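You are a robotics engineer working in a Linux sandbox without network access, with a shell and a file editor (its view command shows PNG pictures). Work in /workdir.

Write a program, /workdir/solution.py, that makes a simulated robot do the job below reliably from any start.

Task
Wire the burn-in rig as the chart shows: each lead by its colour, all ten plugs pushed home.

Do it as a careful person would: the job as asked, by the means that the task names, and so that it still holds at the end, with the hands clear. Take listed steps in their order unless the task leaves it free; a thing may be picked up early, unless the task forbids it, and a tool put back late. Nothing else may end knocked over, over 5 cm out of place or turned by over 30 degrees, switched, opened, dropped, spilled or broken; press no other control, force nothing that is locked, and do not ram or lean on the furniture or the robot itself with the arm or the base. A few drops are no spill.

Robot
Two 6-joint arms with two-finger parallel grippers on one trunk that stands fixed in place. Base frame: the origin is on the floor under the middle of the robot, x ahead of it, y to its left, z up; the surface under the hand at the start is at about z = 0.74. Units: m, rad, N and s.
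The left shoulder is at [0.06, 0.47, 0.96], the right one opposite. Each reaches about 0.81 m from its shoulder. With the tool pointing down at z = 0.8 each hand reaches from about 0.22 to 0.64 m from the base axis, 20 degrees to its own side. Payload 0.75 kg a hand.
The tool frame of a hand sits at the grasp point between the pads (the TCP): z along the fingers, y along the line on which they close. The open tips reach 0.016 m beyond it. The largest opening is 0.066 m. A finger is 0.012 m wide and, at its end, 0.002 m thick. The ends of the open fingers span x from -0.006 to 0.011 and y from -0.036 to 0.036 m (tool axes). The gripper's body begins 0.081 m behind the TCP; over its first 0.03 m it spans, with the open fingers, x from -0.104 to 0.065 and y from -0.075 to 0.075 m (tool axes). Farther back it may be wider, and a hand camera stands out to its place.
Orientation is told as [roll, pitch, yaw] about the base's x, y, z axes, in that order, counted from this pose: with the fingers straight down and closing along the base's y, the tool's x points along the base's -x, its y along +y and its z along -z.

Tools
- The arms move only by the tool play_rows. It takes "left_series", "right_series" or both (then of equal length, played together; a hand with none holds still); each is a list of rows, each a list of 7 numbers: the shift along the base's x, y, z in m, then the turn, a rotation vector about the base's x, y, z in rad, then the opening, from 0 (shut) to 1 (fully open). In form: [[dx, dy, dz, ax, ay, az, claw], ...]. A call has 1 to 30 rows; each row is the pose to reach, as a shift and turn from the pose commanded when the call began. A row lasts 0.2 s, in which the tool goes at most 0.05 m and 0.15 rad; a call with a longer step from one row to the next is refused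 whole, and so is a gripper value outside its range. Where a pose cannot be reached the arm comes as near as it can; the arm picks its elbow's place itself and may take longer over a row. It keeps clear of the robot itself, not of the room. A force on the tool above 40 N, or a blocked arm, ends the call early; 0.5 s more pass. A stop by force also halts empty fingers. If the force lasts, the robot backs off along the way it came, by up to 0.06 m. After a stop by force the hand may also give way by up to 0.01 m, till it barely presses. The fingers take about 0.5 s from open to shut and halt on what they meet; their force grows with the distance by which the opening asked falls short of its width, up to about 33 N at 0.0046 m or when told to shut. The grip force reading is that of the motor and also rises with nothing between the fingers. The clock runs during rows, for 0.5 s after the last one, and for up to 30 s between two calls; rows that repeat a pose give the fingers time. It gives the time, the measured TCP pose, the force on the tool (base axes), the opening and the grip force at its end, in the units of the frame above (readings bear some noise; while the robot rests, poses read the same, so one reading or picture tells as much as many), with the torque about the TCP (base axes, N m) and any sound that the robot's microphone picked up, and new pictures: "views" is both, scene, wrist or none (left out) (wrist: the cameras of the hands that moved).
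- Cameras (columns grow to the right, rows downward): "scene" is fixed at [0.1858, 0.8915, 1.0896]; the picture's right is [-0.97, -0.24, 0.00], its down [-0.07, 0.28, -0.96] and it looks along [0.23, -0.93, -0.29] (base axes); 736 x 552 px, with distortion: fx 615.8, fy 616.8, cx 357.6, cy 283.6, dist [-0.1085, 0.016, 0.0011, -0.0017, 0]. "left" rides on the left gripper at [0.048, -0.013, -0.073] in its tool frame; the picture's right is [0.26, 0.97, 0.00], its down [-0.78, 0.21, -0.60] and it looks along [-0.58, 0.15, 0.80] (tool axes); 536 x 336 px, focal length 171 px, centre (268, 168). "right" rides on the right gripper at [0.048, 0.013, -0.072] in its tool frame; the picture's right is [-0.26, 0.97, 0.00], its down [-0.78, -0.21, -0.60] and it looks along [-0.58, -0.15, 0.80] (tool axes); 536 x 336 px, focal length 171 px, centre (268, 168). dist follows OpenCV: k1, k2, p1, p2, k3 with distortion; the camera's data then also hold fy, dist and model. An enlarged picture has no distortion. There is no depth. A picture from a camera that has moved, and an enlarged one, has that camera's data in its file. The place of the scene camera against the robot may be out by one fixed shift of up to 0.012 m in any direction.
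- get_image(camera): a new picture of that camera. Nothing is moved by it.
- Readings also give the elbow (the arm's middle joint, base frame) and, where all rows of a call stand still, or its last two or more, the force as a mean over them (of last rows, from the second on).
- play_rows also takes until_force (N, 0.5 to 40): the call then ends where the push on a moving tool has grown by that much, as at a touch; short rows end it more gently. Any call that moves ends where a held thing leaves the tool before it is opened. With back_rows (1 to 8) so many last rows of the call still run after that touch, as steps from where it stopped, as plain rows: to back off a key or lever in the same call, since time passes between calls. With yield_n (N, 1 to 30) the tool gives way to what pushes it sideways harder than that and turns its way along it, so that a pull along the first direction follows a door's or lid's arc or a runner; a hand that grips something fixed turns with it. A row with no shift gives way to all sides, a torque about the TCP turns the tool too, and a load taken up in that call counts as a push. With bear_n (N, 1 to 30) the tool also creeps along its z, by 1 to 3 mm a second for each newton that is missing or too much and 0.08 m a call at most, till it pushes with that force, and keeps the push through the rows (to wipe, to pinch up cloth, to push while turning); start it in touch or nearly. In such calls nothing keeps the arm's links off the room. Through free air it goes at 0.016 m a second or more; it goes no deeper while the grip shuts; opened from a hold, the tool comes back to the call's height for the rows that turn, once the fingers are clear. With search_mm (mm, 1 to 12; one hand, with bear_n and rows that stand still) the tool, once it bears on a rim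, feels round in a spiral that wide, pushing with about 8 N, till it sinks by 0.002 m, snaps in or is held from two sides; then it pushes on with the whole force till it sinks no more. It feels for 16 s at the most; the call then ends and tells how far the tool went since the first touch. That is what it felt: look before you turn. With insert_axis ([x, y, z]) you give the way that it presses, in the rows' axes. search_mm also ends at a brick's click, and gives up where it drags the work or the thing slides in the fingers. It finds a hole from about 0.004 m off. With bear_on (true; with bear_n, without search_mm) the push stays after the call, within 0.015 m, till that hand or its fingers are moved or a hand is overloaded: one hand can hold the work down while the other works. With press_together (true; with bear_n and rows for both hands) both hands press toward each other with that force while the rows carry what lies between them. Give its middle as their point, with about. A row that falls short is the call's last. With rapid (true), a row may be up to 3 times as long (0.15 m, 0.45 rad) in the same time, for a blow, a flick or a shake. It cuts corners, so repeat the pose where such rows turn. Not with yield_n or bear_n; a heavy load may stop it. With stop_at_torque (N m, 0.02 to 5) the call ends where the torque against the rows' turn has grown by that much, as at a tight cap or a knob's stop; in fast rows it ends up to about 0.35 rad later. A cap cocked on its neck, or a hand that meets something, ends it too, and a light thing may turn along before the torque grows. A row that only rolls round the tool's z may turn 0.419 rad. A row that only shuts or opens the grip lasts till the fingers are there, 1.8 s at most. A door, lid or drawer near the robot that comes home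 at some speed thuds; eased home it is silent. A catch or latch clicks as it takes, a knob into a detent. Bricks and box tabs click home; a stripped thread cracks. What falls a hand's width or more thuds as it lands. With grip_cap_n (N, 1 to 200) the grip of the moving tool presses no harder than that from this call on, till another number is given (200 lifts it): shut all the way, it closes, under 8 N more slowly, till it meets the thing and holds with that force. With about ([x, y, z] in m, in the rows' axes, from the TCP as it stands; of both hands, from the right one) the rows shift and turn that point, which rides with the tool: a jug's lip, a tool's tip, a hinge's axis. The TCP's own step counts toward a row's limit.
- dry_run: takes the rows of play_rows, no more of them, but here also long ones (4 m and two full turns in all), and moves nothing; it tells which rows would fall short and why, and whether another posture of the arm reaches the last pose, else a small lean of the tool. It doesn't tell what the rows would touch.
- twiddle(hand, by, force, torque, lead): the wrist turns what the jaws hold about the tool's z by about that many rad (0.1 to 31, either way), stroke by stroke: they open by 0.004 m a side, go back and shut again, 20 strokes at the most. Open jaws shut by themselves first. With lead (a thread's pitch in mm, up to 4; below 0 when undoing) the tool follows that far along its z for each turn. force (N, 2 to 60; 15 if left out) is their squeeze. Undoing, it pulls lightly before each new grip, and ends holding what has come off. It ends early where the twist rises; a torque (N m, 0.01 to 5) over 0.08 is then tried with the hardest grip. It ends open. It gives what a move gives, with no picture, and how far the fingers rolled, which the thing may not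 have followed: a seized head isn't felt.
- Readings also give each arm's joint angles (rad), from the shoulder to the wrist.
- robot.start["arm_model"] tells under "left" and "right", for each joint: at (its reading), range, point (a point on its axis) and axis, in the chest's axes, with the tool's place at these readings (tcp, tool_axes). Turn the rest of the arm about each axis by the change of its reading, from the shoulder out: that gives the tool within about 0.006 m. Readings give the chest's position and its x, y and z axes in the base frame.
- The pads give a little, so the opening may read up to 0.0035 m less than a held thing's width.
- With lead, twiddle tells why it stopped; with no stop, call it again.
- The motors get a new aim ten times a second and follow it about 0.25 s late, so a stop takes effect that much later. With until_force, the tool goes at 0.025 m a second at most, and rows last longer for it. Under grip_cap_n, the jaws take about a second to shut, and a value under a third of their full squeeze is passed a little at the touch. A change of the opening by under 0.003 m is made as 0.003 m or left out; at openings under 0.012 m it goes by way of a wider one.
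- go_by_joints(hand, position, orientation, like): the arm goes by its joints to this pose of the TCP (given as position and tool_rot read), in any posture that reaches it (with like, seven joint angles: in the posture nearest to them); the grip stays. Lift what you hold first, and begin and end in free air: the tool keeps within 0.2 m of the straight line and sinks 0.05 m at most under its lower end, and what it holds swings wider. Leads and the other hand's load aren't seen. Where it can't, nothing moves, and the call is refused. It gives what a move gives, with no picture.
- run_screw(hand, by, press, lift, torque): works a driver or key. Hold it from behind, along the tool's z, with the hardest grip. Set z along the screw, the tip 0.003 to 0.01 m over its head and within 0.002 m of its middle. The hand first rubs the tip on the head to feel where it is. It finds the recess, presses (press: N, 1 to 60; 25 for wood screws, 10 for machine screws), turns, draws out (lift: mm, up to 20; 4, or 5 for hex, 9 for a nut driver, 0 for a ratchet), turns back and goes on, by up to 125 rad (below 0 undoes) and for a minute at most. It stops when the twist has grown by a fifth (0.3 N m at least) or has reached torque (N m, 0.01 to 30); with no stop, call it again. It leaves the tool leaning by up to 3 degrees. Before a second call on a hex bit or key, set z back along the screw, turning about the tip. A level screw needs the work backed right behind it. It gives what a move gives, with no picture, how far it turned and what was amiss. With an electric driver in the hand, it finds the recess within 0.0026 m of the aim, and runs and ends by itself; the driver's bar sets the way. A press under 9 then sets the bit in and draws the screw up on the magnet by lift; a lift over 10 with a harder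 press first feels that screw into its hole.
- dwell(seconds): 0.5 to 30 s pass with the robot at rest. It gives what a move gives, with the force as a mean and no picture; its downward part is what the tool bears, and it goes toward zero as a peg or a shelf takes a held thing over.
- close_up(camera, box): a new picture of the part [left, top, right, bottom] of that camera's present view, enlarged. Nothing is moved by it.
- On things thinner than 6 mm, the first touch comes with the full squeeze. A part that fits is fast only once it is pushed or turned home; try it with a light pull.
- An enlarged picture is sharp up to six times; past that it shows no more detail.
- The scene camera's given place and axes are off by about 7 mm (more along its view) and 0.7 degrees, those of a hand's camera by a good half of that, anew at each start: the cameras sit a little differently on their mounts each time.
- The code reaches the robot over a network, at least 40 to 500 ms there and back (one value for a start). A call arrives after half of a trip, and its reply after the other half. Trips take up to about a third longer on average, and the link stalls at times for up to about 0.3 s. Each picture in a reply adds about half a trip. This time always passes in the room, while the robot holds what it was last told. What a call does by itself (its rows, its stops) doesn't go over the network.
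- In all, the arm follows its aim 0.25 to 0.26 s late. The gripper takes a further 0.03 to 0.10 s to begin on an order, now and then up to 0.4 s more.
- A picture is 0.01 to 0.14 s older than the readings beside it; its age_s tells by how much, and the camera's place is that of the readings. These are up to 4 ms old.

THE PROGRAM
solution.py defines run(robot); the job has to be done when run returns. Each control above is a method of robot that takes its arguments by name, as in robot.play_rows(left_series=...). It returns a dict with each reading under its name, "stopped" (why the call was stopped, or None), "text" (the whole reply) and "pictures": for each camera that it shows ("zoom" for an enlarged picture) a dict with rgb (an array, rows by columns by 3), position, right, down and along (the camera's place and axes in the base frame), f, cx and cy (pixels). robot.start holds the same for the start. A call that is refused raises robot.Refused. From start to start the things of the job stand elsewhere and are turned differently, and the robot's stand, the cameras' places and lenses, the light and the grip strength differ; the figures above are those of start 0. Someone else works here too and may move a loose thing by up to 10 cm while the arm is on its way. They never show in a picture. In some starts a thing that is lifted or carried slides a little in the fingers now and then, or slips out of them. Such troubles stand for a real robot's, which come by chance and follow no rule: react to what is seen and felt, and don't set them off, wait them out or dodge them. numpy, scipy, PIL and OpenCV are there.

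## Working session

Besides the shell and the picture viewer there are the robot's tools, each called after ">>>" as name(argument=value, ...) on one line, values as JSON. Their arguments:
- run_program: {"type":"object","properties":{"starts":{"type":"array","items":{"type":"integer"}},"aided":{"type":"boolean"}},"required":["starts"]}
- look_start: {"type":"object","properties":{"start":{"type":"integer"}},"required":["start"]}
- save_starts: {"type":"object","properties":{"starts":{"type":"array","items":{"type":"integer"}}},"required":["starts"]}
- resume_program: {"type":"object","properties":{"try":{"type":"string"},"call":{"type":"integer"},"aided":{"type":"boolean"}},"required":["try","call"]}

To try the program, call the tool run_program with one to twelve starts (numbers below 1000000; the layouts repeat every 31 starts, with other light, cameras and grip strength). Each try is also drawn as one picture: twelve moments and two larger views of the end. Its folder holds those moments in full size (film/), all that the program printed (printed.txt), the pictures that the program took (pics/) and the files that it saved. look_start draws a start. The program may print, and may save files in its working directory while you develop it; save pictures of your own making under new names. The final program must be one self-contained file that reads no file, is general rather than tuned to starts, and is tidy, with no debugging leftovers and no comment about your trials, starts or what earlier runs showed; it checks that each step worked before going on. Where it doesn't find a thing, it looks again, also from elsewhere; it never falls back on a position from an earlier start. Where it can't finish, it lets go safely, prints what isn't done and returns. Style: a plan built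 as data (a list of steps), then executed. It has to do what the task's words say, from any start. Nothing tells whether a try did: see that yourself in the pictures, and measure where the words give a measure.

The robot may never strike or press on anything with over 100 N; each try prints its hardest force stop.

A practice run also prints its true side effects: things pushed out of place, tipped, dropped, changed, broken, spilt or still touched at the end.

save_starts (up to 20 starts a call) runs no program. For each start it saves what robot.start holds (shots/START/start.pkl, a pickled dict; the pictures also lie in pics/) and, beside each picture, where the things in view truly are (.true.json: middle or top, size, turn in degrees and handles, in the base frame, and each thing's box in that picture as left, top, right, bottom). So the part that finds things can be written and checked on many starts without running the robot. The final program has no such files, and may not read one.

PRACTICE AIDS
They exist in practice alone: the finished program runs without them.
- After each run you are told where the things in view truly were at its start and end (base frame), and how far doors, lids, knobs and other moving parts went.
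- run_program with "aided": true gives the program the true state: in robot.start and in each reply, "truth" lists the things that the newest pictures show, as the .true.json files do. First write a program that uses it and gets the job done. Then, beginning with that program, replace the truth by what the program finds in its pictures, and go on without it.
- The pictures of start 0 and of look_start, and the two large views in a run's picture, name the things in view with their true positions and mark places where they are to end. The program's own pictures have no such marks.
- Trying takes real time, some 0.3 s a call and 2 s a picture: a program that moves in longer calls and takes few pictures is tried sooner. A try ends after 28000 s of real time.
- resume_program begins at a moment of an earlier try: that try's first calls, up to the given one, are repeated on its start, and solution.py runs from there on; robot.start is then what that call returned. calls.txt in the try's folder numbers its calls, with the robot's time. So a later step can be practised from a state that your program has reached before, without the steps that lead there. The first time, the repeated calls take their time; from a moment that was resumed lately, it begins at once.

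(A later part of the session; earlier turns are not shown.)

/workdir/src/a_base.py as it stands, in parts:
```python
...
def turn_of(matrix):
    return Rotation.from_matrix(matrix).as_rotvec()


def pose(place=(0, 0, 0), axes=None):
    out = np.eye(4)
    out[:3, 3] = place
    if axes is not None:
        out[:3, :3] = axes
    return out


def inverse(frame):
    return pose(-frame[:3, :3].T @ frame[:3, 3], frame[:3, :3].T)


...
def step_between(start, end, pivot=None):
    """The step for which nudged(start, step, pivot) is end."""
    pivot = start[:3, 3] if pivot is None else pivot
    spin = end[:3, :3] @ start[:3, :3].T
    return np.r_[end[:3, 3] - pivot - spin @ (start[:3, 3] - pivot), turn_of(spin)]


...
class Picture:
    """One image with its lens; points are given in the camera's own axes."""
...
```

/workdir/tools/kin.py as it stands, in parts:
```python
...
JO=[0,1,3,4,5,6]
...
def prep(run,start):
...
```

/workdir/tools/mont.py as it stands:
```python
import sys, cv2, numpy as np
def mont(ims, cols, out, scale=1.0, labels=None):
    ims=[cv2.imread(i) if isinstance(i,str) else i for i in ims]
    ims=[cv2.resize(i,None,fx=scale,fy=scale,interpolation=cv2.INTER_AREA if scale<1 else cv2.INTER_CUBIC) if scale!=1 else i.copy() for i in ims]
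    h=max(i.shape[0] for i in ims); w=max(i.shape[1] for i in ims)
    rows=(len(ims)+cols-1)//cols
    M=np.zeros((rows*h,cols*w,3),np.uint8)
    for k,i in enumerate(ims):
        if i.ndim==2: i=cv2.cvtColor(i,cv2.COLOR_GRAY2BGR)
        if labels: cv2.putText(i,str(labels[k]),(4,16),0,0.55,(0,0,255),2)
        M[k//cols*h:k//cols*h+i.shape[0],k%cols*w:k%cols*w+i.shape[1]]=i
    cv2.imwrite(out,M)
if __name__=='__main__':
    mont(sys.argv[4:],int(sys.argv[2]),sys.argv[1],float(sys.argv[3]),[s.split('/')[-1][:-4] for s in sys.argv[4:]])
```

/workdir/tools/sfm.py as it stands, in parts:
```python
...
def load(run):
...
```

View /workdir/v/a.png

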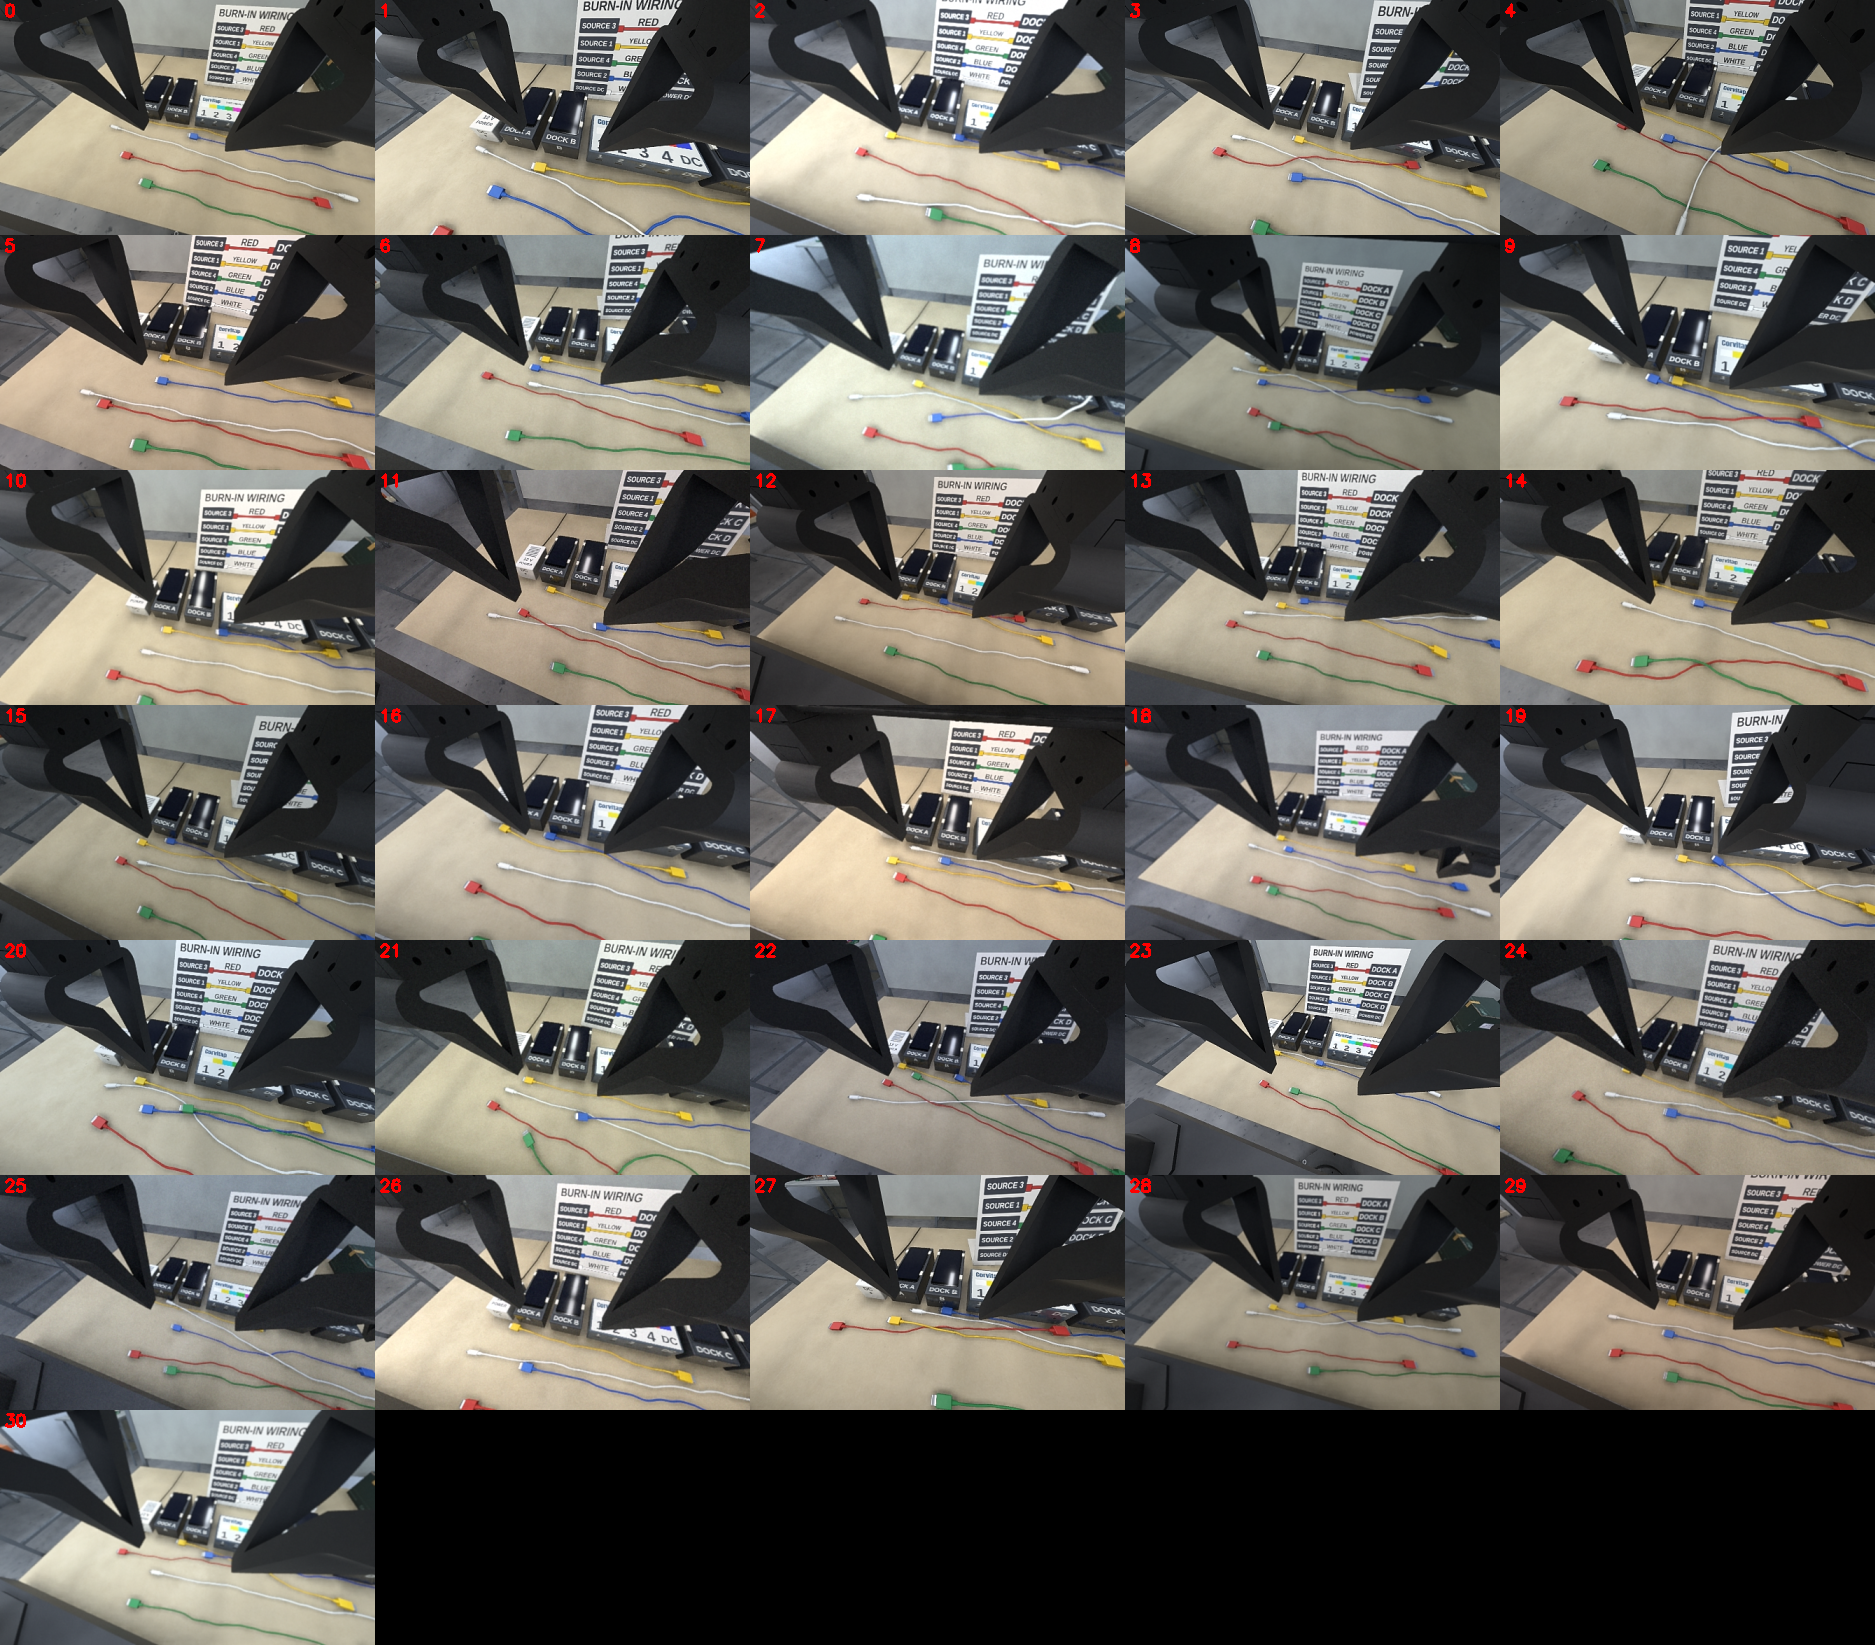

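```bash
cd /workdir; python3 - <<'E'
import sys,pickle; sys.path[:0]=['src','tools']
from a_base import *
np.set_printoptions(precision=3,suppress=True,linewidth=200)
def toolpose(e,h): return pose(e[h+'_position'],Rotation.from_euler('xyz',e[h+'_tool_rot']).as_matrix()@np.diag([-1.,1,-1]))
for i in range(31):
    s=pickle.load(open(f'shots/{i}/start.pkl','rb'))
    o=[]
    for h in ('left','right'):
        d=s['pictures'][h]; p=Picture(d); m=inverse(toolpose(s,h))@p.stated
        o.append(f"{m[:3,3]*1000} {m[:3,2]} f{p.focal:.0f} {p.size} {'dist' in d}")
    print(i,*o,np.array(s['chest position']),np.array(s['left_position']),np.array(s['right_position']),s['arm_model']['left']['point'][1])
E
```

```text
0 [ 49.046 -12.662 -72.742] [-0.576  0.154  0.803] f171 [536 336] False [ 48.703  14.196 -73.273] [-0.578 -0.152  0.802] f171 [536 336] False [0.   0.   0.96] [0.319 0.153 1.048] [ 0.272 -0.096  1.059] [0.06, 0.47, 0.0]
1 [ 48.075 -13.5   -73.087] [-0.578  0.152  0.802] f171 [536 336] False [ 49.217  11.513 -73.49 ] [-0.577 -0.154  0.802] f171 [536 336] False [0.   0.   0.96] [0.389 0.149 0.971] [ 0.374 -0.185  1.01 ] [0.06, 0.47, 0.0]
2 [ 48.619 -12.467 -72.649] [-0.577  0.152  0.802] f171 [536 336] False [ 47.8    13.811 -73.145] [-0.577 -0.153  0.802] f171 [536 336] False [ 0.   -0.    0.96] [0.323 0.144 1.017] [ 0.388 -0.152  0.972] [0.06, 0.47, 0.0]
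3 [ 47.59  -13.114 -72.703] [-0.577  0.15   0.803] f171 [536 336] False [ 49.114  11.773 -73.114] [-0.576 -0.156  0.802] f171 [536 336] False [-0.    0.    0.96] [0.329 0.129 1.013] [ 0.31 -0.17  1.08] [0.06, 0.47, 0.0]
4 [ 47.902 -13.253 -72.895] [-0.576  0.152  0.803] f171 [536 336] False [ 48.964  11.323 -73.237] [-0.577 -0.152  0.803] f171 [536 336] False [0.   0.   0.96] [0.342 0.085 0.971] [ 0.317 -0.156  1.023] [0.06, 0.47, 0.0]
5 [ 48.591 -12.417 -72.676] [-0.577  0.154  0.802] f171 [536 336] False [ 47.73   14.378 -73.585] [-0.576 -0.153  0.803] f171 [536 336] False [0.   0.   0.96] [0.344 0.08  0.995] [ 0.361 -0.21   1.019] [0.06, 0.47, 0.0]
6 [ 48.779 -12.504 -72.795] [-0.576  0.153  0.803] f171 [536 336] False [ 47.771  14.457 -73.648] [-0.578 -0.153  0.802] f171 [536 336] False [-0.    0.    0.96] [0.329 0.128 1.005] [ 0.322 -0.145  1.037] [0.06, 0.47, 0.0]
7 [ 48.963 -12.659 -72.647] [-0.576  0.153  0.803] f171 [536 336] False [ 48.455  13.879 -73.276] [-0.577 -0.152  0.803] f171 [536 336] False [ 0.   -0.    0.96] [0.32  0.15  1.056] [ 0.263 -0.12   1.084] [0.06, 0.47, 0.0]
8 [ 48.747 -12.414 -72.869] [-0.577  0.153  0.802] f171 [536 336] False [ 47.887  13.615 -73.529] [-0.577 -0.154  0.802] f171 [536 336] False [ 0.   -0.    0.96] [0.269 0.108 1.064] [ 0.274 -0.092  1.077] [0.06, 0.47, 0.0]
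9 [ 48.798 -12.822 -72.715] [-0.576  0.154  0.803] f171 [536 336] False [ 48.102  14.094 -73.178] [-0.576 -0.153  0.803] f171 [536 336] False [ 0.   -0.    0.96] [0.392 0.141 0.971] [ 0.336 -0.109  0.994] [0.06, 0.47, 0.0]
10 [ 49.14  -12.579 -72.706] [-0.577  0.153  0.803] f171 [536 336] False [ 49.353  13.997 -73.365] [-0.576 -0.152  0.803] f171 [536 336] False [0.   0.   0.96] [0.356 0.219 1.067] [ 0.346 -0.059  0.971] [0.06, 0.47, 0.0]
11 [ 48.946 -12.489 -72.754] [-0.575  0.152  0.804] f171 [536 336] False [ 48.102  14.115 -73.033] [-0.576 -0.153  0.803] f171 [536 336] False [-0.    0.    0.96] [0.331 0.124 1.025] [ 0.316 -0.158  1.075] [0.06, 0.47, 0.0]
12 [ 49.315 -13.168 -72.806] [-0.578  0.153  0.801] f171 [536 336] False [ 49.274  13.977 -73.058] [-0.579 -0.151  0.801] f171 [536 336] False [-0.    0.    0.96] [0.283 0.059 1.05 ] [ 0.359 -0.213  0.999] [0.06, 0.47, 0.0]
13 [ 48.46  -12.462 -72.821] [-0.578  0.152  0.802] f171 [536 336] False [ 47.188  13.172 -73.052] [-0.577 -0.152  0.802] f171 [536 336] False [0.   0.   0.96] [0.282 0.066 1.043] [ 0.306 -0.178  1.077] [0.06, 0.47, 0.0]
14 [ 48.862 -13.165 -72.816] [-0.576  0.153  0.803] f171 [536 336] False [ 49.548  13.97  -73.419] [-0.577 -0.152  0.802] f171 [536 336] False [-0.   -0.    0.96] [0.345 0.074 0.971] [ 0.352 -0.226  1.054] [0.06, 0.47, 0.0]
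15 [ 48.253 -12.176 -72.636] [-0.576  0.152  0.803] f171 [536 336] False [ 46.957  13.357 -73.387] [-0.575 -0.152  0.804] f171 [536 336] False [-0.   -0.    0.96] [0.336 0.112 1.046] [ 0.419 -0.277  1.011] [0.06, 0.47, 0.0]
16 [ 49.068 -12.806 -73.077] [-0.577  0.153  0.802] f171 [536 336] False [ 48.845  14.023 -73.201] [-0.578 -0.153  0.802] f171 [536 336] False [ 0.   -0.    0.96] [0.339 0.099 0.971] [ 0.304 -0.182  1.084] [0.06, 0.47, 0.0]
17 [ 50.057 -13.99  -71.585] [-0.576  0.153  0.803] f171 [536 336] False [ 49.774  12.49  -73.409] [-0.576 -0.15   0.804] f171 [536 336] False [-0.   -0.    0.96] [0.343 0.083 1.022] [ 0.398 -0.285  1.064] [0.06, 0.47, 0.0]
18 [ 48.229 -13.236 -72.676] [-0.577  0.152  0.803] f171 [536 336] False [ 48.736  11.698 -73.287] [-0.577 -0.152  0.803] f171 [536 336] False [0.   0.   0.96] [0.297 0.194 1.087] [ 0.349 -0.033  0.97 ] [0.06, 0.47, 0.0]
19 [ 48.536 -13.579 -72.63 ] [-0.577  0.152  0.802] f171 [536 336] False [ 49.233  12.295 -73.237] [-0.576 -0.154  0.803] f171 [536 336] False [-0.    0.    0.96] [0.352 0.226 1.028] [ 0.346 -0.063  1.   ] [0.06, 0.47, 0.0]
20 [ 47.848 -12.71  -72.72 ] [-0.578  0.154  0.801] f171 [536 336] False [ 47.434  11.358 -73.502] [-0.578 -0.152  0.802] f171 [536 336] False [-0.   -0.    0.96] [0.352 0.018 1.   ] [ 0.295 -0.196  1.091] [0.06, 0.47, 0.0]
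21 [ 47.865 -12.209 -72.682] [-0.576  0.153  0.803] f171 [536 336] False [ 47.427  12.875 -72.866] [-0.577 -0.151  0.803] f171 [536 336] False [0.   0.   0.96] [0.33  0.127 1.038] [ 0.367 -0.197  0.996] [0.06, 0.47, 0.0]
22 [ 47.662 -12.655 -72.565] [-0.576  0.154  0.803] f171 [536 336] False [ 48.272  11.617 -72.776] [-0.577 -0.152  0.803] f171 [536 336] False [ 0.   -0.    0.96] [0.334 0.116 1.05 ] [ 0.345 -0.236  1.006] [0.06, 0.47, 0.0]
23 [ 48.685 -13.082 -72.735] [-0.577  0.151  0.803] f171 [536 336] False [ 49.351  12.725 -73.164] [-0.578 -0.152  0.801] f171 [536 336] False [0.   0.   0.96] [0.259 0.13  1.073] [ 0.391 -0.142  0.971] [0.06, 0.47, 0.0]
24 [ 47.601 -12.757 -72.589] [-0.575  0.152  0.804] f171 [536 336] False [ 47.99   11.371 -73.227] [-0.576 -0.152  0.803] f171 [536 336] False [-0.    0.    0.96] [0.348 0.062 1.016] [ 0.315 -0.161  1.052] [0.06, 0.47, 0.0]
25 [ 47.832 -13.556 -73.002] [-0.577  0.153  0.802] f171 [536 336] False [ 49.122  11.477 -73.142] [-0.577 -0.153  0.802] f171 [536 336] False [0.   0.   0.96] [0.266 0.116 1.072] [ 0.33  -0.124  1.   ] [0.06, 0.47, 0.0]
26 [ 48.681 -12.207 -72.844] [-0.578  0.152  0.802] f171 [536 336] False [ 47.949  14.512 -73.522] [-0.579 -0.153  0.801] f171 [536 336] False [-0.    0.    0.96] [0.335 0.112 1.037] [ 0.341 -0.241  1.066] [0.06, 0.47, 0.0]
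27 [ 48.093 -12.186 -72.765] [-0.577  0.153  0.803] f171 [536 336] False [ 47.283  12.997 -73.177] [-0.577 -0.153  0.802] f171 [536 336] False [0.   0.   0.96] [0.338 0.103 0.972] [ 0.31  -0.17   1.047] [0.06, 0.47, 0.0]
28 [ 49.033 -12.51  -72.74 ] [-0.577  0.152  0.802] f171 [536 336] False [ 47.992  14.469 -73.258] [-0.578 -0.153  0.802] f171 [536 336] False [0.   0.   0.96] [0.274 0.093 1.084] [ 0.371 -0.191  1.026] [0.06, 0.47, 0.0]
29 [ 47.893 -12.93  -72.853] [-0.577  0.152  0.802] f171 [536 336] False [ 49.111  12.102 -73.032] [-0.577 -0.152  0.803] f171 [536 336] False [-0.    0.    0.96] [0.323 0.142 1.026] [ 0.311 -0.168  1.064] [0.06, 0.47, 0.0]
30 [ 48.875 -12.905 -73.173] [-0.576  0.152  0.803] f171 [536 336] False [ 49.033  13.976 -73.15 ] [-0.577 -0.153  0.802] f171 [536 336] False [0.   0.   0.96] [0.279 0.079 1.064] [ 0.308 -0.174  1.093] [0.06, 0.47, 0.0]
```

```bash
cd /workdir; python3 - <<'E'
import sys,cv2; sys.path.insert(0,'tools')
from mont import mont
import glob
ims=[cv2.resize(cv2.rotate(cv2.imread(f'runs/008_start0/pics/{n}_left.png'),cv2.ROTATE_180),None,fx=1.6,fy=1.6,interpolation=cv2.INTER_CUBIC) for n in ('027','038')]
ims+=[cv2.imread(f'runs/008_start0/pics/{n}_zoom.png') for n in ('019','040')]
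import numpy as np
ims=[(255*(i/255.)**0.6).astype(np.uint8) for i in ims]
mont(ims,2,'v/a.png',1.0)
E
python3 - <<'E'
import sys; sys.path[:0]=['/workdir/src','/workdir/tools']
import os; os.chdir('/workdir')
from kin import *
st=prep('runs/007_start0',0)
for h in('left','right'):
  A=np.array([step_between(np.eye(4),inverse(s['tool'])@s['pics'][0].stated)[:3] for s in st if s['hand']==h])*1000
  B=np.array([step_between(np.eye(4),inverse(s['fk'])@s['pics'][0].stated)[:3] for s in st if s['hand']==h])*1000
  C=np.array([step_between(s['fk'],s['tool']) for s in st if s['hand']==h])*1000
  print(A.mean(0),A.std(0),B.mean(0),B.std(0),C.mean(0),C.std(0))
E
```

```text
[ 48.58 -12.57 -72.89] [0.37 0.39 0.2 ] [ 48.62 -12.65 -72.84] [0.43 0.49 0.35] [-0.02 -0.11 -0.05  0.06 -0.08 -0.04] [0.28 0.27 0.34 0.89 1.07 1.  ]
[ 48.55  13.49 -73.39] [0.79 0.81 0.29] [ 48.53  13.54 -73.42] [0.81 0.79 0.4 ] [ 0.05  0.01  0.03 -0.03  0.09 -0.03] [0.26 0.27 0.3  1.09 0.8  1.14]
```

View /workdir/v/a.png

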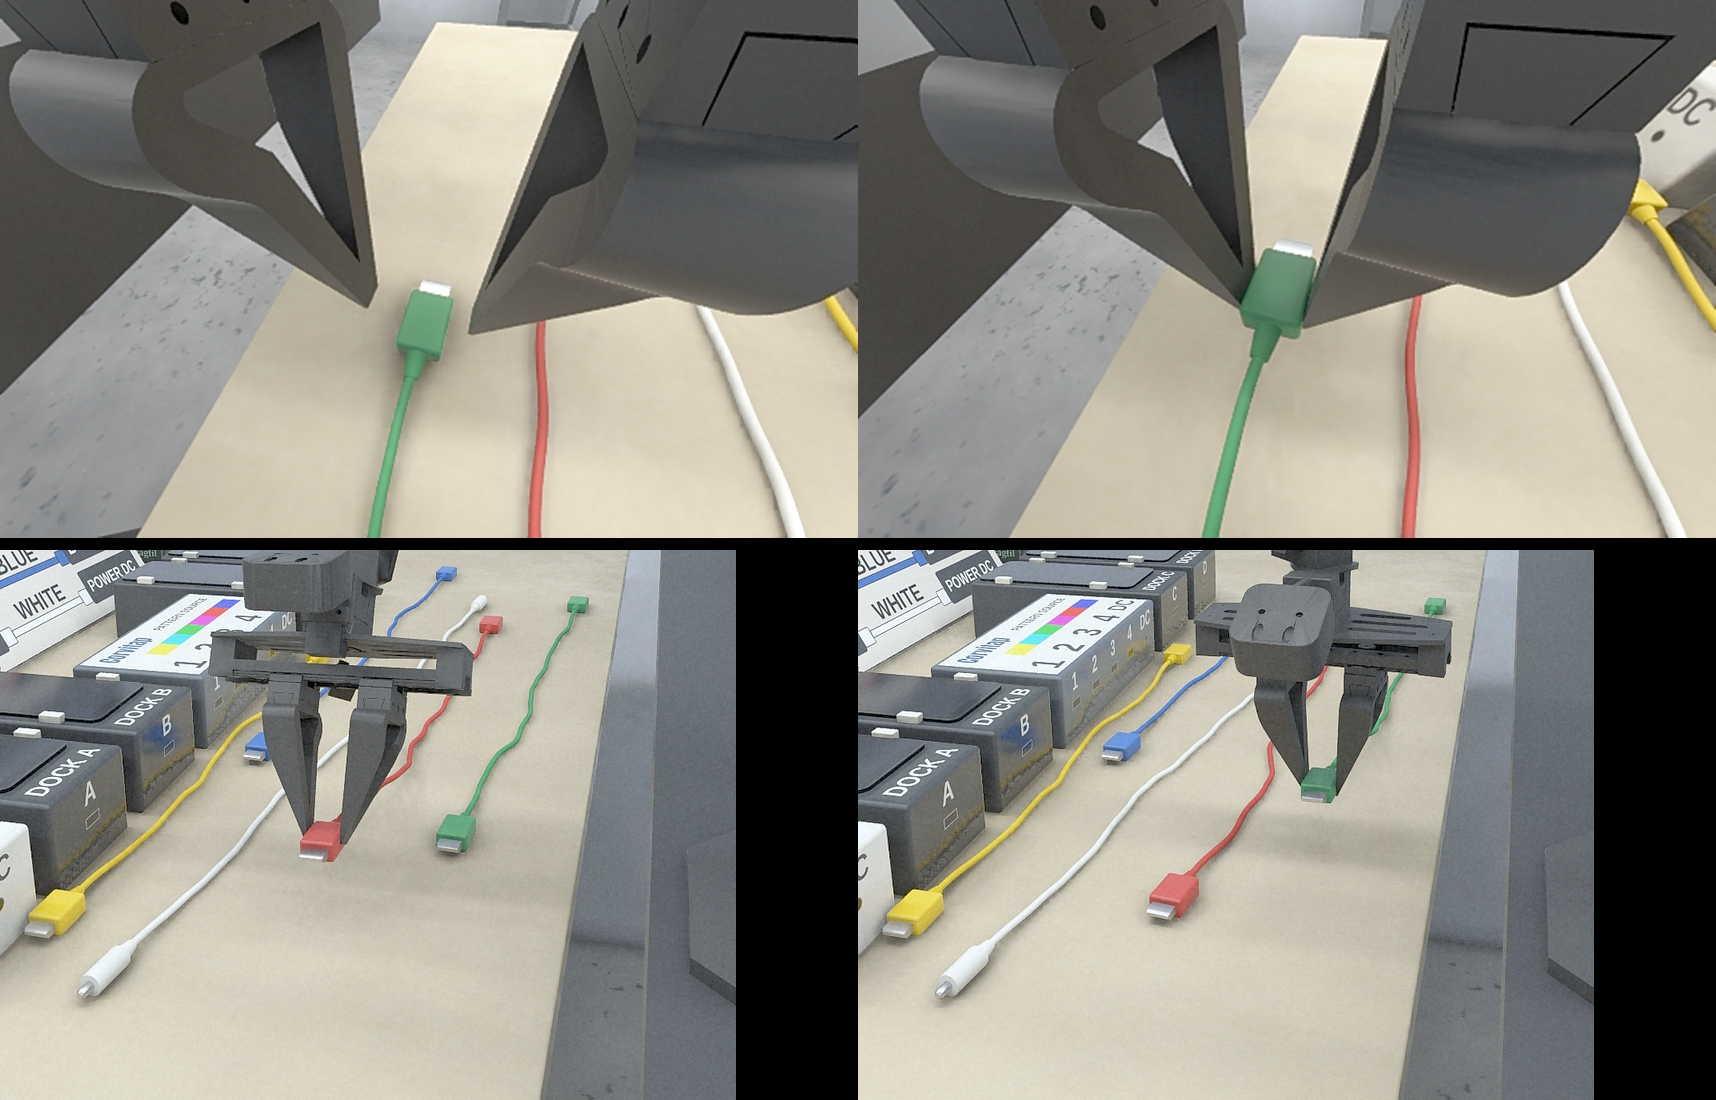

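```bash
cd /workdir; python3 - <<'E'
import sys; sys.path[:0]=['/workdir/src','/workdir/tools']
from kin import *
st=prep('runs/007_start0',0)
for h in('left','right'):
  S=[s for s in st if s['hand']==h]
  A=np.concatenate([np.c_[s['tool'][:3,:3],np.eye(3)] for s in S]); b=np.concatenate([s['pics'][0].stated[:3,3]-s['tool'][:3,3] for s in S])
  x=np.linalg.lstsq(A,b,rcond=None)[0]; r=(b-A@x).reshape(-1,3)*1000
  print(h,x*1000,r.std(0))
  for s in S[:60:3]:
    m=inverse(s['tool'])@s['pics'][0].stated
    print(s['tool'][:3,3],np.array(s['e'][h+'_tool_rot']),m[:3,3]*1000,np.degrees(turn_of(m[:3,:3])),step_between(s['fk'],s['tool'])*1000)
E
```

```text
left [ 48.28 -12.77 -72.52  -0.66   0.17   0.25] [0.15 0.14 0.16]
[0.43 0.49 0.84] [-0.02 -0.46 -0.22] [ 48.97 -12.97 -72.77] [-31.16 -23.95  72.38] [-0.1  -0.1  -0.21  0.04  0.82  0.45]
[0.42 0.45 0.84] [-0.02 -0.46  0.03] [ 48.55 -12.6  -73.27] [-31.22 -23.9   72.39] [ 0.34 -0.3   0.33 -0.58 -1.9  -1.19]
[0.42 0.41 0.84] [-0.01 -0.46  0.15] [ 48.69 -12.9  -72.67] [-31.31 -23.92  72.32] [ 0.26 -0.05  0.31 -0.19 -0.69 -2.42]
[0.43 0.37 0.84] [-0.01 -0.46  0.28] [ 48.49 -12.61 -73.13] [-31.17 -23.91  72.35] [ 0.29 -0.03  0.56 -0.34 -2.49  0.84]
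[0.42 0.34 0.84] [-0.01 -0.46 -0.02] [ 48.56 -12.58 -73.01] [-31.24 -24.01  72.35] [-0.19 -0.45 -0.04  1.13  0.23 -2.22]
[0.43 0.31 0.84] [-0.01 -0.45  0.15] [ 48.66 -12.35 -73.25] [-31.24 -23.94  72.34] [ 0.38 -0.25  0.27 -0.79 -1.61  0.16]
[0.42 0.26 0.83] [-0.   -0.45  0.21] [ 48.55 -12.5  -73.16] [-31.22 -23.91  72.4 ] [ 0.35 -0.01  0.34 -0.79 -2.29  0.69]
[0.43 0.24 0.83] [-0.01 -0.46 -0.14] [ 48.92 -12.58 -73.08] [-31.21 -23.99  72.39] [ 0.01 -0.46 -0.16 -0.68  0.38  1.62]
[0.44 0.2  0.83] [-0.01 -0.45  0.05] [ 48.65 -12.55 -72.91] [-31.23 -23.95  72.3 ] [-0.29 -0.65 -0.08 -0.01  0.15 -1.81]
[0.43 0.17 0.83] [-0.01 -0.45 -0.17] [ 48.83 -12.63 -73.08] [-31.18 -24.02  72.4 ] [ 0.22 -0.94  0.76 -1.21 -2.21 -0.39]
[0.43 0.13 0.83] [ 0.01 -0.44 -0.07] [ 48.96 -12.57 -73.14] [-31.14 -23.99  72.38] [-0.29 -0.19 -0.61  1.55  0.14 -0.23]
[0.43 0.1  0.83] [ 0.   -0.45 -0.05] [ 49.06 -12.5  -72.96] [-31.31 -23.96  72.36] [-0.2  -0.16 -0.3  -0.86  1.59 -0.76]
[0.44 0.06 0.83] [ 0.   -0.45 -0.15] [ 48.96 -12.93 -72.76] [-31.29 -23.95  72.38] [-0.19 -0.39  0.56 -0.8  -0.5  -1.71]
[0.43 0.03 0.83] [ 0.01 -0.44 -0.03] [ 48.99 -12.63 -72.81] [-31.25 -23.99  72.36] [ 0.21 -0.08  0.48 -0.6  -0.64 -0.11]
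[ 0.42 -0.01  0.83] [ 0.01 -0.45 -0.14] [ 48.69 -12.64 -73.17] [-31.31 -23.98  72.34] [ 0.04 -0.14  0.29 -0.62  0.39 -1.15]
[0.35 0.35 0.88] [-0.   -0.28  1.71] [ 48.07 -12.16 -73.18] [-31.16 -23.87  72.37] [-0.18  0.3  -0.28  1.11 -0.4   0.52]
[0.32 0.43 0.84] [-0.02 -0.08  1.85] [ 48.03 -12.4  -72.72] [-31.15 -23.94  72.36] [ 0.14  0.18 -0.01  0.42 -0.4   0.53]
[0.32 0.17 0.87] [ 0.   -0.52  1.33] [ 48.19 -12.03 -72.62] [-31.16 -23.96  72.42] [-0.33  0.04 -0.7   1.23  1.29  1.27]
[0.32 0.35 0.84] [-0.01 -0.03  1.89] [ 47.79 -12.12 -72.63] [-31.13 -23.93  72.31] [-0.09 -0.32 -0.13  0.65  1.27 -0.14]
[0.31 0.23 0.85] [ 0.   -0.13  1.28] [ 48.43 -12.08 -72.85] [-31.14 -24.03  72.28] [-0.47  0.06 -0.39  0.11  1.72 -0.19]
right [ 48.32  12.81 -72.44  -0.43   1.35   0.83] [0.17 0.16 0.17]
[ 0.42 -0.32  0.83] [ 0.01 -0.44 -0.2 ] [ 48.76  14.26 -73.73] [-25.74 -33.44 100.74] [ 0.27 -0.29 -0.03  0.35 -0.05  1.38]
[ 0.43 -0.29  0.83] [ 0.   -0.45 -0.28] [ 48.82  14.13 -73.53] [-25.82 -33.4  100.76] [ 0.49 -0.14  0.39  0.31  0.17  1.64]
[ 0.42 -0.25  0.84] [ 0.01 -0.45 -0.1 ] [ 48.39  13.96 -73.44] [-25.75 -33.33 100.71] [ 0.23  0.03  0.2  -0.26 -0.19 -0.75]
[ 0.42 -0.22  0.84] [ 0.01 -0.45 -0.25] [ 48.65  14.07 -73.68] [-25.76 -33.32 100.69] [ 0.54 -0.19  0.48  0.78 -0.83 -2.2 ]
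[ 0.43 -0.18  0.83] [-0.   -0.45 -0.19] [ 48.67  13.89 -73.54] [-25.85 -33.33 100.73] [ 0.57 -0.11  0.19 -0.03  0.24 -1.57]
[ 0.43 -0.16  0.83] [ 0.   -0.45 -0.19] [ 48.62  14.22 -73.49] [-25.71 -33.3  100.73] [-0.02 -0.14 -0.04  0.29 -0.96 -0.47]
[ 0.44 -0.12  0.83] [ 0.   -0.45  0.2 ] [ 48.21  13.91 -73.56] [-25.73 -33.38 100.72] [-0.39  0.33 -0.62 -0.18  0.98  1.58]
[ 0.44 -0.08  0.83] [-0.   -0.45  0.06] [ 47.76  14.11 -73.24] [-25.82 -33.28 100.75] [-0.1  -0.52 -0.6  -1.98  1.03 -2.12]
[ 0.42 -0.05  0.83] [ 0.01 -0.45  0.08] [ 48.29  14.21 -73.33] [-25.8  -33.34 100.74] [ 0.46 -0.32  0.43 -0.93  0.06 -0.12]
[ 0.42 -0.02  0.83] [ 0.   -0.44  0.2 ] [ 48.14  14.34 -72.84] [-25.71 -33.33 100.73] [ 0.03 -0.23 -0.18 -0.34 -1.18  0.48]
[ 0.29 -0.13  0.85] [ 0.   -0.28 -1.57] [ 49.22  12.33 -73.72] [-25.7  -33.31 100.76] [-0.18  0.37 -0.2   0.2   0.59  0.4 ]
[ 0.33 -0.3   0.82] [ 0.01 -0.06 -1.83] [ 49.25  12.34 -73.32] [-25.67 -33.3  100.77] [-0.11  0.34  0.04  0.   -0.33  1.97]
[ 0.31 -0.14  0.86] [ 0.01 -0.09 -1.52] [ 49.5   12.08 -73.69] [-25.76 -33.25 100.67] [ 0.23 -0.31 -0.08 -0.16  0.68 -2.8 ]
[ 0.29 -0.3   0.83] [ 0.01 -0.34 -1.55] [ 49.25  12.25 -73.78] [-25.76 -33.19 100.75] [ 0.19  0.27  0.1  -0.02  0.67 -0.25]
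[ 0.3  -0.31  0.87] [ 0.01 -0.19 -1.35] [ 49.2   12.58 -73.57] [-25.71 -33.3  100.7 ] [-0.07 -0.1  -0.11 -2.09  0.59 -0.03]
[ 0.39 -0.34  0.83] [ 0.01 -0.24 -1.72] [ 49.28  11.99 -73.64] [-25.7  -33.27 100.74] [ 0.43 -0.13 -0.16 -1.19 -0.72 -0.37]
[ 0.3  -0.12  0.84] [ 0.04 -0.39  1.59] [ 46.42  12.97 -72.63] [-25.7  -33.35 100.66] [-0.45 -0.13  0.05 -0.52  1.53 -0.45]
[ 0.34 -0.34  0.85] [ 0.03 -0.43  1.24] [ 47.04  13.46 -72.54] [-25.79 -33.29 100.71] [ 0.21  0.16  0.31 -0.6  -1.52  0.13]
```

```bash
cd /workdir; df -h . | tail -1; du -sh runs/*; python3 - <<'E'
import sys; sys.path[:0]=['/workdir/src','/workdir/tools']
from kin import *
st=prep('runs/007_start0',0)
prev=None
for s in [s for s in st if s['hand']=='left'][:70]:
    if prev is not None:
        dq=(s['q']-prev['q'])[JO]
        print(''.join(f'{np.degrees(a):7.1f}:{1000*e:6.1f} |' for a,e in zip(dq,s['eq'])),s['g'][[1,2,4]])
    prev=s
print(st[5]['e']['text'])
E
```

```text
/dev/vda        252G  1.8G   80G   3% /
1.1M	runs/002_start1
21M	runs/004_start0
23M	runs/005_start0
39M	runs/006_start0
156M	runs/007_start0
44M	runs/008_start0
    6.3:  13.0 |    6.9:  15.9 |  -21.7: -21.6 |  -32.9: -29.2 |   25.0:  -2.7 |   47.0:  28.5 | [5.68 3.07 0.12]
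    0.0:  10.1 |  -21.4:   2.3 |   13.1:   3.9 |   -1.1: -32.5 |    2.7: -19.2 |    4.6:  37.8 | [3.87 3.41 0.17]
    5.7:  13.9 |   12.4:  24.0 |   11.6:  -5.6 |   -8.5:-109.5 |  -33.4:  -8.3 |   13.2: 115.6 | [4.25 2.52 0.27]
   -1.7:   3.3 |    7.1:  16.8 |  -22.3: -15.3 |    9.8: -27.3 |   30.3: -11.7 |  -18.3:  22.3 | [5.48 3.05 0.11]
    3.1:  10.2 |  -20.4:  -0.7 |   11.7:   5.5 |   -2.4: -27.6 |    2.8: -13.4 |    8.3:  27.2 | [3.78 3.41 0.18]
    9.8:  11.6 |   15.1:  27.1 |    7.6:  -5.9 |  -34.5: -53.3 |  -27.4:  -2.7 |   52.9:  62.3 | [4.47 2.56 0.16]
   -4.1:   0.5 |    6.2:  20.9 |  -20.5: -25.6 |   27.1: -11.6 |   25.6:   7.4 |  -22.7:  15.9 | [5.56 3.05 0.1 ]
    0.0:   2.8 |  -18.7:  -1.6 |   10.1:   5.8 |    2.8: -19.6 |    2.4: -10.8 |  -16.7:  12.5 | [4.05 3.41 0.17]
   12.8:   5.8 |   15.5:  22.0 |    5.9:  -5.2 |  -36.4: -17.5 |  -20.6:   0.3 |   59.5:  26.7 | [4.8  2.59 0.08]
   -7.7:  -1.0 |    5.1:  16.0 |  -18.7: -22.6 |   35.5: -11.8 |   18.4:   7.0 |  -51.3:  13.2 | [5.78 3.08 0.11]
    3.9:  10.1 |  -18.9:   4.1 |   10.7:   0.5 |   -7.2: -15.5 |    5.1:  -4.4 |   18.0:  22.0 | [4.22 3.4  0.14]
    4.4:   9.7 |   12.6:  24.5 |    9.8:  -9.7 |  -20.2: -34.7 |  -30.7:   2.5 |   10.9:  43.0 | [4.7  2.6  0.17]
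   -3.7:  -1.4 |    6.4:  16.0 |  -21.0: -18.8 |   24.2:  -9.6 |   27.4:  -1.7 |  -14.3:  10.6 | [5.79 3.08 0.09]
    6.4:   5.8 |  -16.8:   3.1 |    8.8:  -2.8 |   -5.1: -13.6 |    4.6:  -1.2 |    8.2:  17.2 | [4.44 3.39 0.12]
    4.7:   6.2 |   15.1:  20.8 |    4.8:  -8.8 |  -24.6: -13.8 |  -22.9:   2.5 |   26.3:  18.4 | [5.24 2.68 0.09]
   -7.4:  -2.8 |    3.4:  16.9 |  -16.3: -21.5 |   30.5: -10.2 |   18.9:   2.7 |  -37.2:   7.8 | [6.   3.12 0.1 ]
    7.5:   8.6 |  -14.7:  -1.9 |    7.1:  -1.7 |   -6.8: -13.6 |    5.3:   2.6 |   14.8:  19.4 | [4.84 3.4  0.12]
    7.3:   0.8 |   14.7:  18.0 |    3.8: -12.3 |  -23.9:   0.4 |  -17.8:   1.3 |   31.5:   4.3 | [5.61 2.74 0.04]
  -12.2:   0.5 |    4.1:  13.9 |  -17.5: -19.7 |   31.8:  -6.9 |   14.6:   2.0 |  -51.5:   3.8 | [6.45 3.22 0.1 ]
   10.5:   6.9 |  -16.9:  -5.1 |   11.6:  -3.8 |   -7.9: -11.0 |    3.5:   6.3 |   19.9:  20.8 | [5.04 3.41 0.11]
   -0.6:   2.4 |   13.0:  16.3 |    5.5:  -9.2 |  -15.4: -25.5 |  -27.5:  11.7 |    3.9:  34.3 | [5.71 2.82 0.17]
   -3.4:  -2.8 |    6.1:  12.8 |  -20.5: -22.6 |   19.6:  -2.7 |   27.3:   8.8 |   -4.6:   7.5 | [6.67 3.23 0.08]
    5.9:   7.0 |  -14.6:  -1.5 |    9.0:  -8.0 |   -2.9: -12.7 |    0.8:   9.4 |   -3.4:   9.4 | [5.54 3.46 0.13]
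    3.9:   3.9 |   14.1:  16.6 |    2.2: -18.7 |  -20.8:   0.9 |  -17.7:   9.4 |   26.4:   3.6 | [6.32 2.93 0.09]
   -5.5:  -5.3 |    3.4:  16.3 |  -16.2: -27.6 |   22.5:   4.6 |   20.3:   9.2 |  -14.3:  -4.3 | [6.96 3.29 0.06]
    5.1:   2.5 |  -14.7:  -5.6 |   10.0:  -4.8 |   -4.2:  -3.2 |    1.0:   3.7 |   -1.7:   0.2 | [5.82 3.47 0.1 ]
    2.2:   8.5 |   11.0:  16.2 |    6.1:  -5.4 |  -13.2: -26.7 |  -25.3:  -1.1 |    1.7:  29.8 | [6.34 2.98 0.15]
   -4.4:  -3.4 |   10.8:  16.8 |  -28.4: -32.6 |   18.4:  -0.9 |   29.2:  15.3 |   -1.8:   2.8 | [7.67 3.44 0.07]
    6.8:   3.8 |  -19.1:  -8.9 |   18.8:  -5.3 |   -3.0:  -9.5 |   -4.6:   5.0 |   -8.1:   2.7 | [6.11 3.5  0.12]
    2.3:   3.0 |   15.2:  13.5 |   -1.9: -22.4 |  -16.3:  -4.3 |  -15.8:   1.7 |   19.0:   6.7 | [7.06 3.12 0.1 ]
   -6.2:   0.2 |    4.2:  17.6 |  -17.2: -36.7 |   20.9:  -1.2 |   18.7:  22.9 |  -21.8:  -3.8 | [7.71 3.46 0.09]
    7.1:   0.6 |  -15.3:  -9.3 |   13.1:  -8.4 |   -5.8:  -1.2 |    0.1:   8.3 |    7.7:   3.5 | [6.53 3.54 0.1 ]
    1.2:   4.1 |   14.4:  15.3 |   -1.6: -31.5 |  -14.8:   0.7 |  -15.6:  14.4 |   15.9:   4.7 | [7.39 3.21 0.1 ]
   -3.0:  -4.4 |    5.3:  17.0 |  -17.1: -37.7 |    5.7:   9.3 |   15.3:  18.2 |    1.2:  -2.1 | [8.08 3.52 0.08]
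    3.3:   6.3 |  -14.6: -11.7 |   10.8:  -5.6 |   10.8:  -9.0 |    2.2:   5.3 |  -22.7:   5.2 | [7.04 3.61 0.12]
    1.5:   4.6 |   14.4:  18.1 |   -2.9: -42.0 |  -13.2:   1.9 |  -15.5:  22.4 |   14.2:  -0.8 | [7.91 3.36 0.13]
   -0.5:  -5.4 |    4.7:  16.2 |  -15.9: -40.7 |    2.8:   9.5 |   17.6:  20.8 |    9.3:  -3.4 | [8.44 3.58 0.08]
    2.1:   3.0 |  -10.3: -14.3 |    5.0: -15.4 |    8.6:   3.1 |    5.2:  11.1 |  -14.9:  -6.3 | [7.82 3.67 0.09]
    2.0:   3.2 |   10.1:  15.7 |    2.2: -34.5 |  -12.2:  -0.1 |  -14.6:  11.0 |   14.1:   0.4 | [8.29 3.45 0.09]
   -4.0:   1.8 |    5.6:  21.3 |  -17.2: -52.5 |    4.9:   2.6 |   13.2:  29.7 |   -2.0:  -0.9 | [8.84 3.67 0.09]
    4.4:   3.0 |  -11.1: -18.4 |    7.0:  -9.8 |    7.6:  -3.9 |    5.0:  11.0 |  -11.2:   0.2 | [8.2  3.71 0.09]
    2.1:   2.4 |   11.2:  16.5 |   -0.5: -42.7 |  -10.4:   3.0 |  -15.2:  20.3 |    6.9:   0.8 | [8.76 3.59 0.11]
   -3.8:   2.0 |    9.6:  18.9 |  -25.3: -49.5 |    4.3:   2.5 |   18.3:  21.2 |   -1.4:  -4.4 | [9.38 3.78 0.11]
    3.1:  -0.5 |   -8.0: -19.0 |    3.1: -19.3 |    4.0:   5.9 |   11.2:  10.2 |    7.0:   3.3 | [8.98 3.72 0.05]
  -29.0: -19.3 |  -41.7:  -2.9 |   77.9:   4.2 |    2.3:  21.7 |  -21.1: -21.0 |   66.1: -15.7 | [ 4.85  2.84 -0.12]
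   29.9:  -8.7 |   30.8:   4.7 |  -41.8: -13.3 |    1.6:  21.8 |   11.6:  -8.1 |    2.2: -17.4 | [ 7.81  3.2  -0.12]
  -32.3: -16.6 |  -42.6:   5.3 |   57.5:   4.6 |    6.1:  23.5 |  -23.4: -19.8 |  -15.1: -24.8 | [ 3.57  2.77 -0.03]
  -16.5: -19.8 |    3.2:  19.0 |    2.6:   3.7 |    0.1:  26.6 |   -7.1: -17.9 |   -1.1: -35.3 | [ 3.66  2.52 -0.02]
   34.7: -11.4 |    5.8:  15.2 |   -3.9:  -8.5 |  -18.5:  10.0 |   13.6: -20.5 |   18.3: -12.9 | [ 4.03  2.3  -0.2 ]
   -4.0: -16.0 |   26.7:   2.9 |  -49.0:  -6.3 |   13.4:  22.7 |   18.2: -15.5 |    4.1:  -6.9 | [ 7.29  3.17 -0.14]
   17.5:  -8.0 |   -3.7: -17.2 |    7.4:   4.2 |   -9.5:  14.9 |    6.2: -12.1 |   -1.6:  -9.2 | [ 6.8   2.97 -0.24]
  -26.3: -18.7 |  -26.5:   3.6 |   38.9:   3.3 |    7.3:  18.0 |  -28.6: -23.1 |  -16.0: -28.9 | [ 4.03  2.66 -0.08]
   18.0: -11.6 |    4.9:   7.5 |   -5.0:   0.9 |    9.0:  21.2 |    2.9: -32.8 |   38.7: -15.3 | [ 4.49  2.63 -0.1 ]
  -25.4: -16.9 |   -1.8:   8.7 |    6.1:   5.5 |    2.0:  30.7 |  -12.7: -27.3 |  -29.0: -36.4 | [ 4.21  2.52 -0.01]
   18.1:  -4.8 |   36.3:  -3.0 |  -59.1:   1.7 |   -7.3:  13.8 |   38.3: -22.2 |   16.4:  -4.5 | [ 7.96  3.2  -0.18]
  -23.8: -22.3 |  -34.2:   4.5 |   54.3:  -1.2 |    7.1:  27.3 |  -35.3: -17.6 |  -28.8: -38.2 | [ 4.54  2.64 -0.01]
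   27.5: -10.9 |    5.8:   9.7 |  -10.4:  -5.7 |   -5.5:  19.2 |    7.6: -20.6 |    2.2: -27.3 | [ 5.27  2.81 -0.05]
    0.0: -13.5 |    3.3:   8.0 |   -5.5:  -4.2 |   -8.6:  14.6 |   19.5: -23.5 |   23.3:  -2.3 | [ 5.5   2.73 -0.23]
  -19.5: -17.3 |   -5.0:  -0.6 |   11.5:   3.4 |    8.2:  23.7 |  -22.2: -21.2 |  -12.7: -27.2 | [ 4.91  2.61 -0.07]
   22.8:  -6.4 |   42.5: -10.8 |  -77.1:  11.9 |    0.5:  18.1 |   43.7: -26.1 |   16.9:   1.7 | [ 8.91  3.47 -0.16]
   -8.7:  -3.1 |  -58.2:  18.5 |   91.4:  -6.7 |    8.1:  -1.2 |  -48.3:  -8.3 | -111.3:  -0.4 | [3.44 2.73 0.  ]
   -4.1:   1.8 |   28.4:  -1.5 |  -34.1:   2.4 |   34.7:  -5.0 |    2.4: -35.9 | -131.6:  -2.5 | [ 6.51  3.05 -0.02]
   12.1:  10.9 |    2.0:   4.2 |   -2.3:  -2.0 |  -28.0: -26.8 |   -1.5: -25.2 |   55.2:  31.3 | [6.66 3.04 0.06]
    5.4:  13.4 |   -5.7: -16.7 |   11.8:  13.7 |   12.3: -17.1 |   -7.6: -35.4 |  -27.2:  12.4 | [5.95 2.82 0.05]
  -28.6:  11.4 |   -5.0: -13.8 |   -1.8:   0.7 |    2.7: -18.3 |    5.6: -35.9 |   -2.0:  23.3 | [5.79 3.11 0.06]
  -19.2:  -0.5 |    2.5:   0.4 |    5.4:  21.0 |   -8.0:  -2.8 |    4.5: -51.0 |  -45.0:  -7.7 | [ 5.56  2.65 -0.05]
   42.0:   6.2 |   13.1:  -1.9 |  -25.5:   3.4 |   -5.0: -17.3 |    4.9: -32.8 |   52.7:  17.2 | [7.22 3.2  0.03]
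    0.1:   7.5 |    2.7:   2.2 |  -10.0:  -7.2 |   -6.9: -23.0 |   11.0: -17.2 |   19.6:  20.9 | [ 7.59  3.37 -0.  ]
time: 17.8
left_position: [0.3983, 0.4373, 0.9308]
left_tool_rot: [-0.017, -0.291, -0.056]
left_wrist_force: [4.8, 0.9, -1.3]
left_mean force: [4.35, 0.21, -0.51]
left_moment: [-0.05, -0.05, -0.02]
left_finger_gap: 0.0659
left_finger_force: 0.0
left_joint angles: [0.091, -0.134, 0.0, 2.201, 0.01, 0.784, 0.026]
left_elbow: [0.0789, 0.468, 1.265]
right_position: [0.2982, -0.4, 1.0045]
right_tool_rot: [0.012, 0.007, 0.002]
right_wrist_force: [1.9, 1.4, -0.3]
right_mean force: [1.72, 1.03, 0.29]
right_moment: [0.0, 0.0, -0.05]
right_finger_gap: 0.0659
right_finger_force: 0.1
right_joint angles: [0.274, -0.344, 0.0, 2.11, 0.014, 1.379, 0.269]
right_elbow: [0.016, -0.4821, 1.2621]
left joints allow a turn about the tool's z of: [2.967, -2.967]
chest position: [0.0001, 0.0001, 0.9601]
chest axes: [[1.0, 0.0, 0.0], [0.0, 1.0, 0.0], [0.0, 0.0, 1.0]]
```

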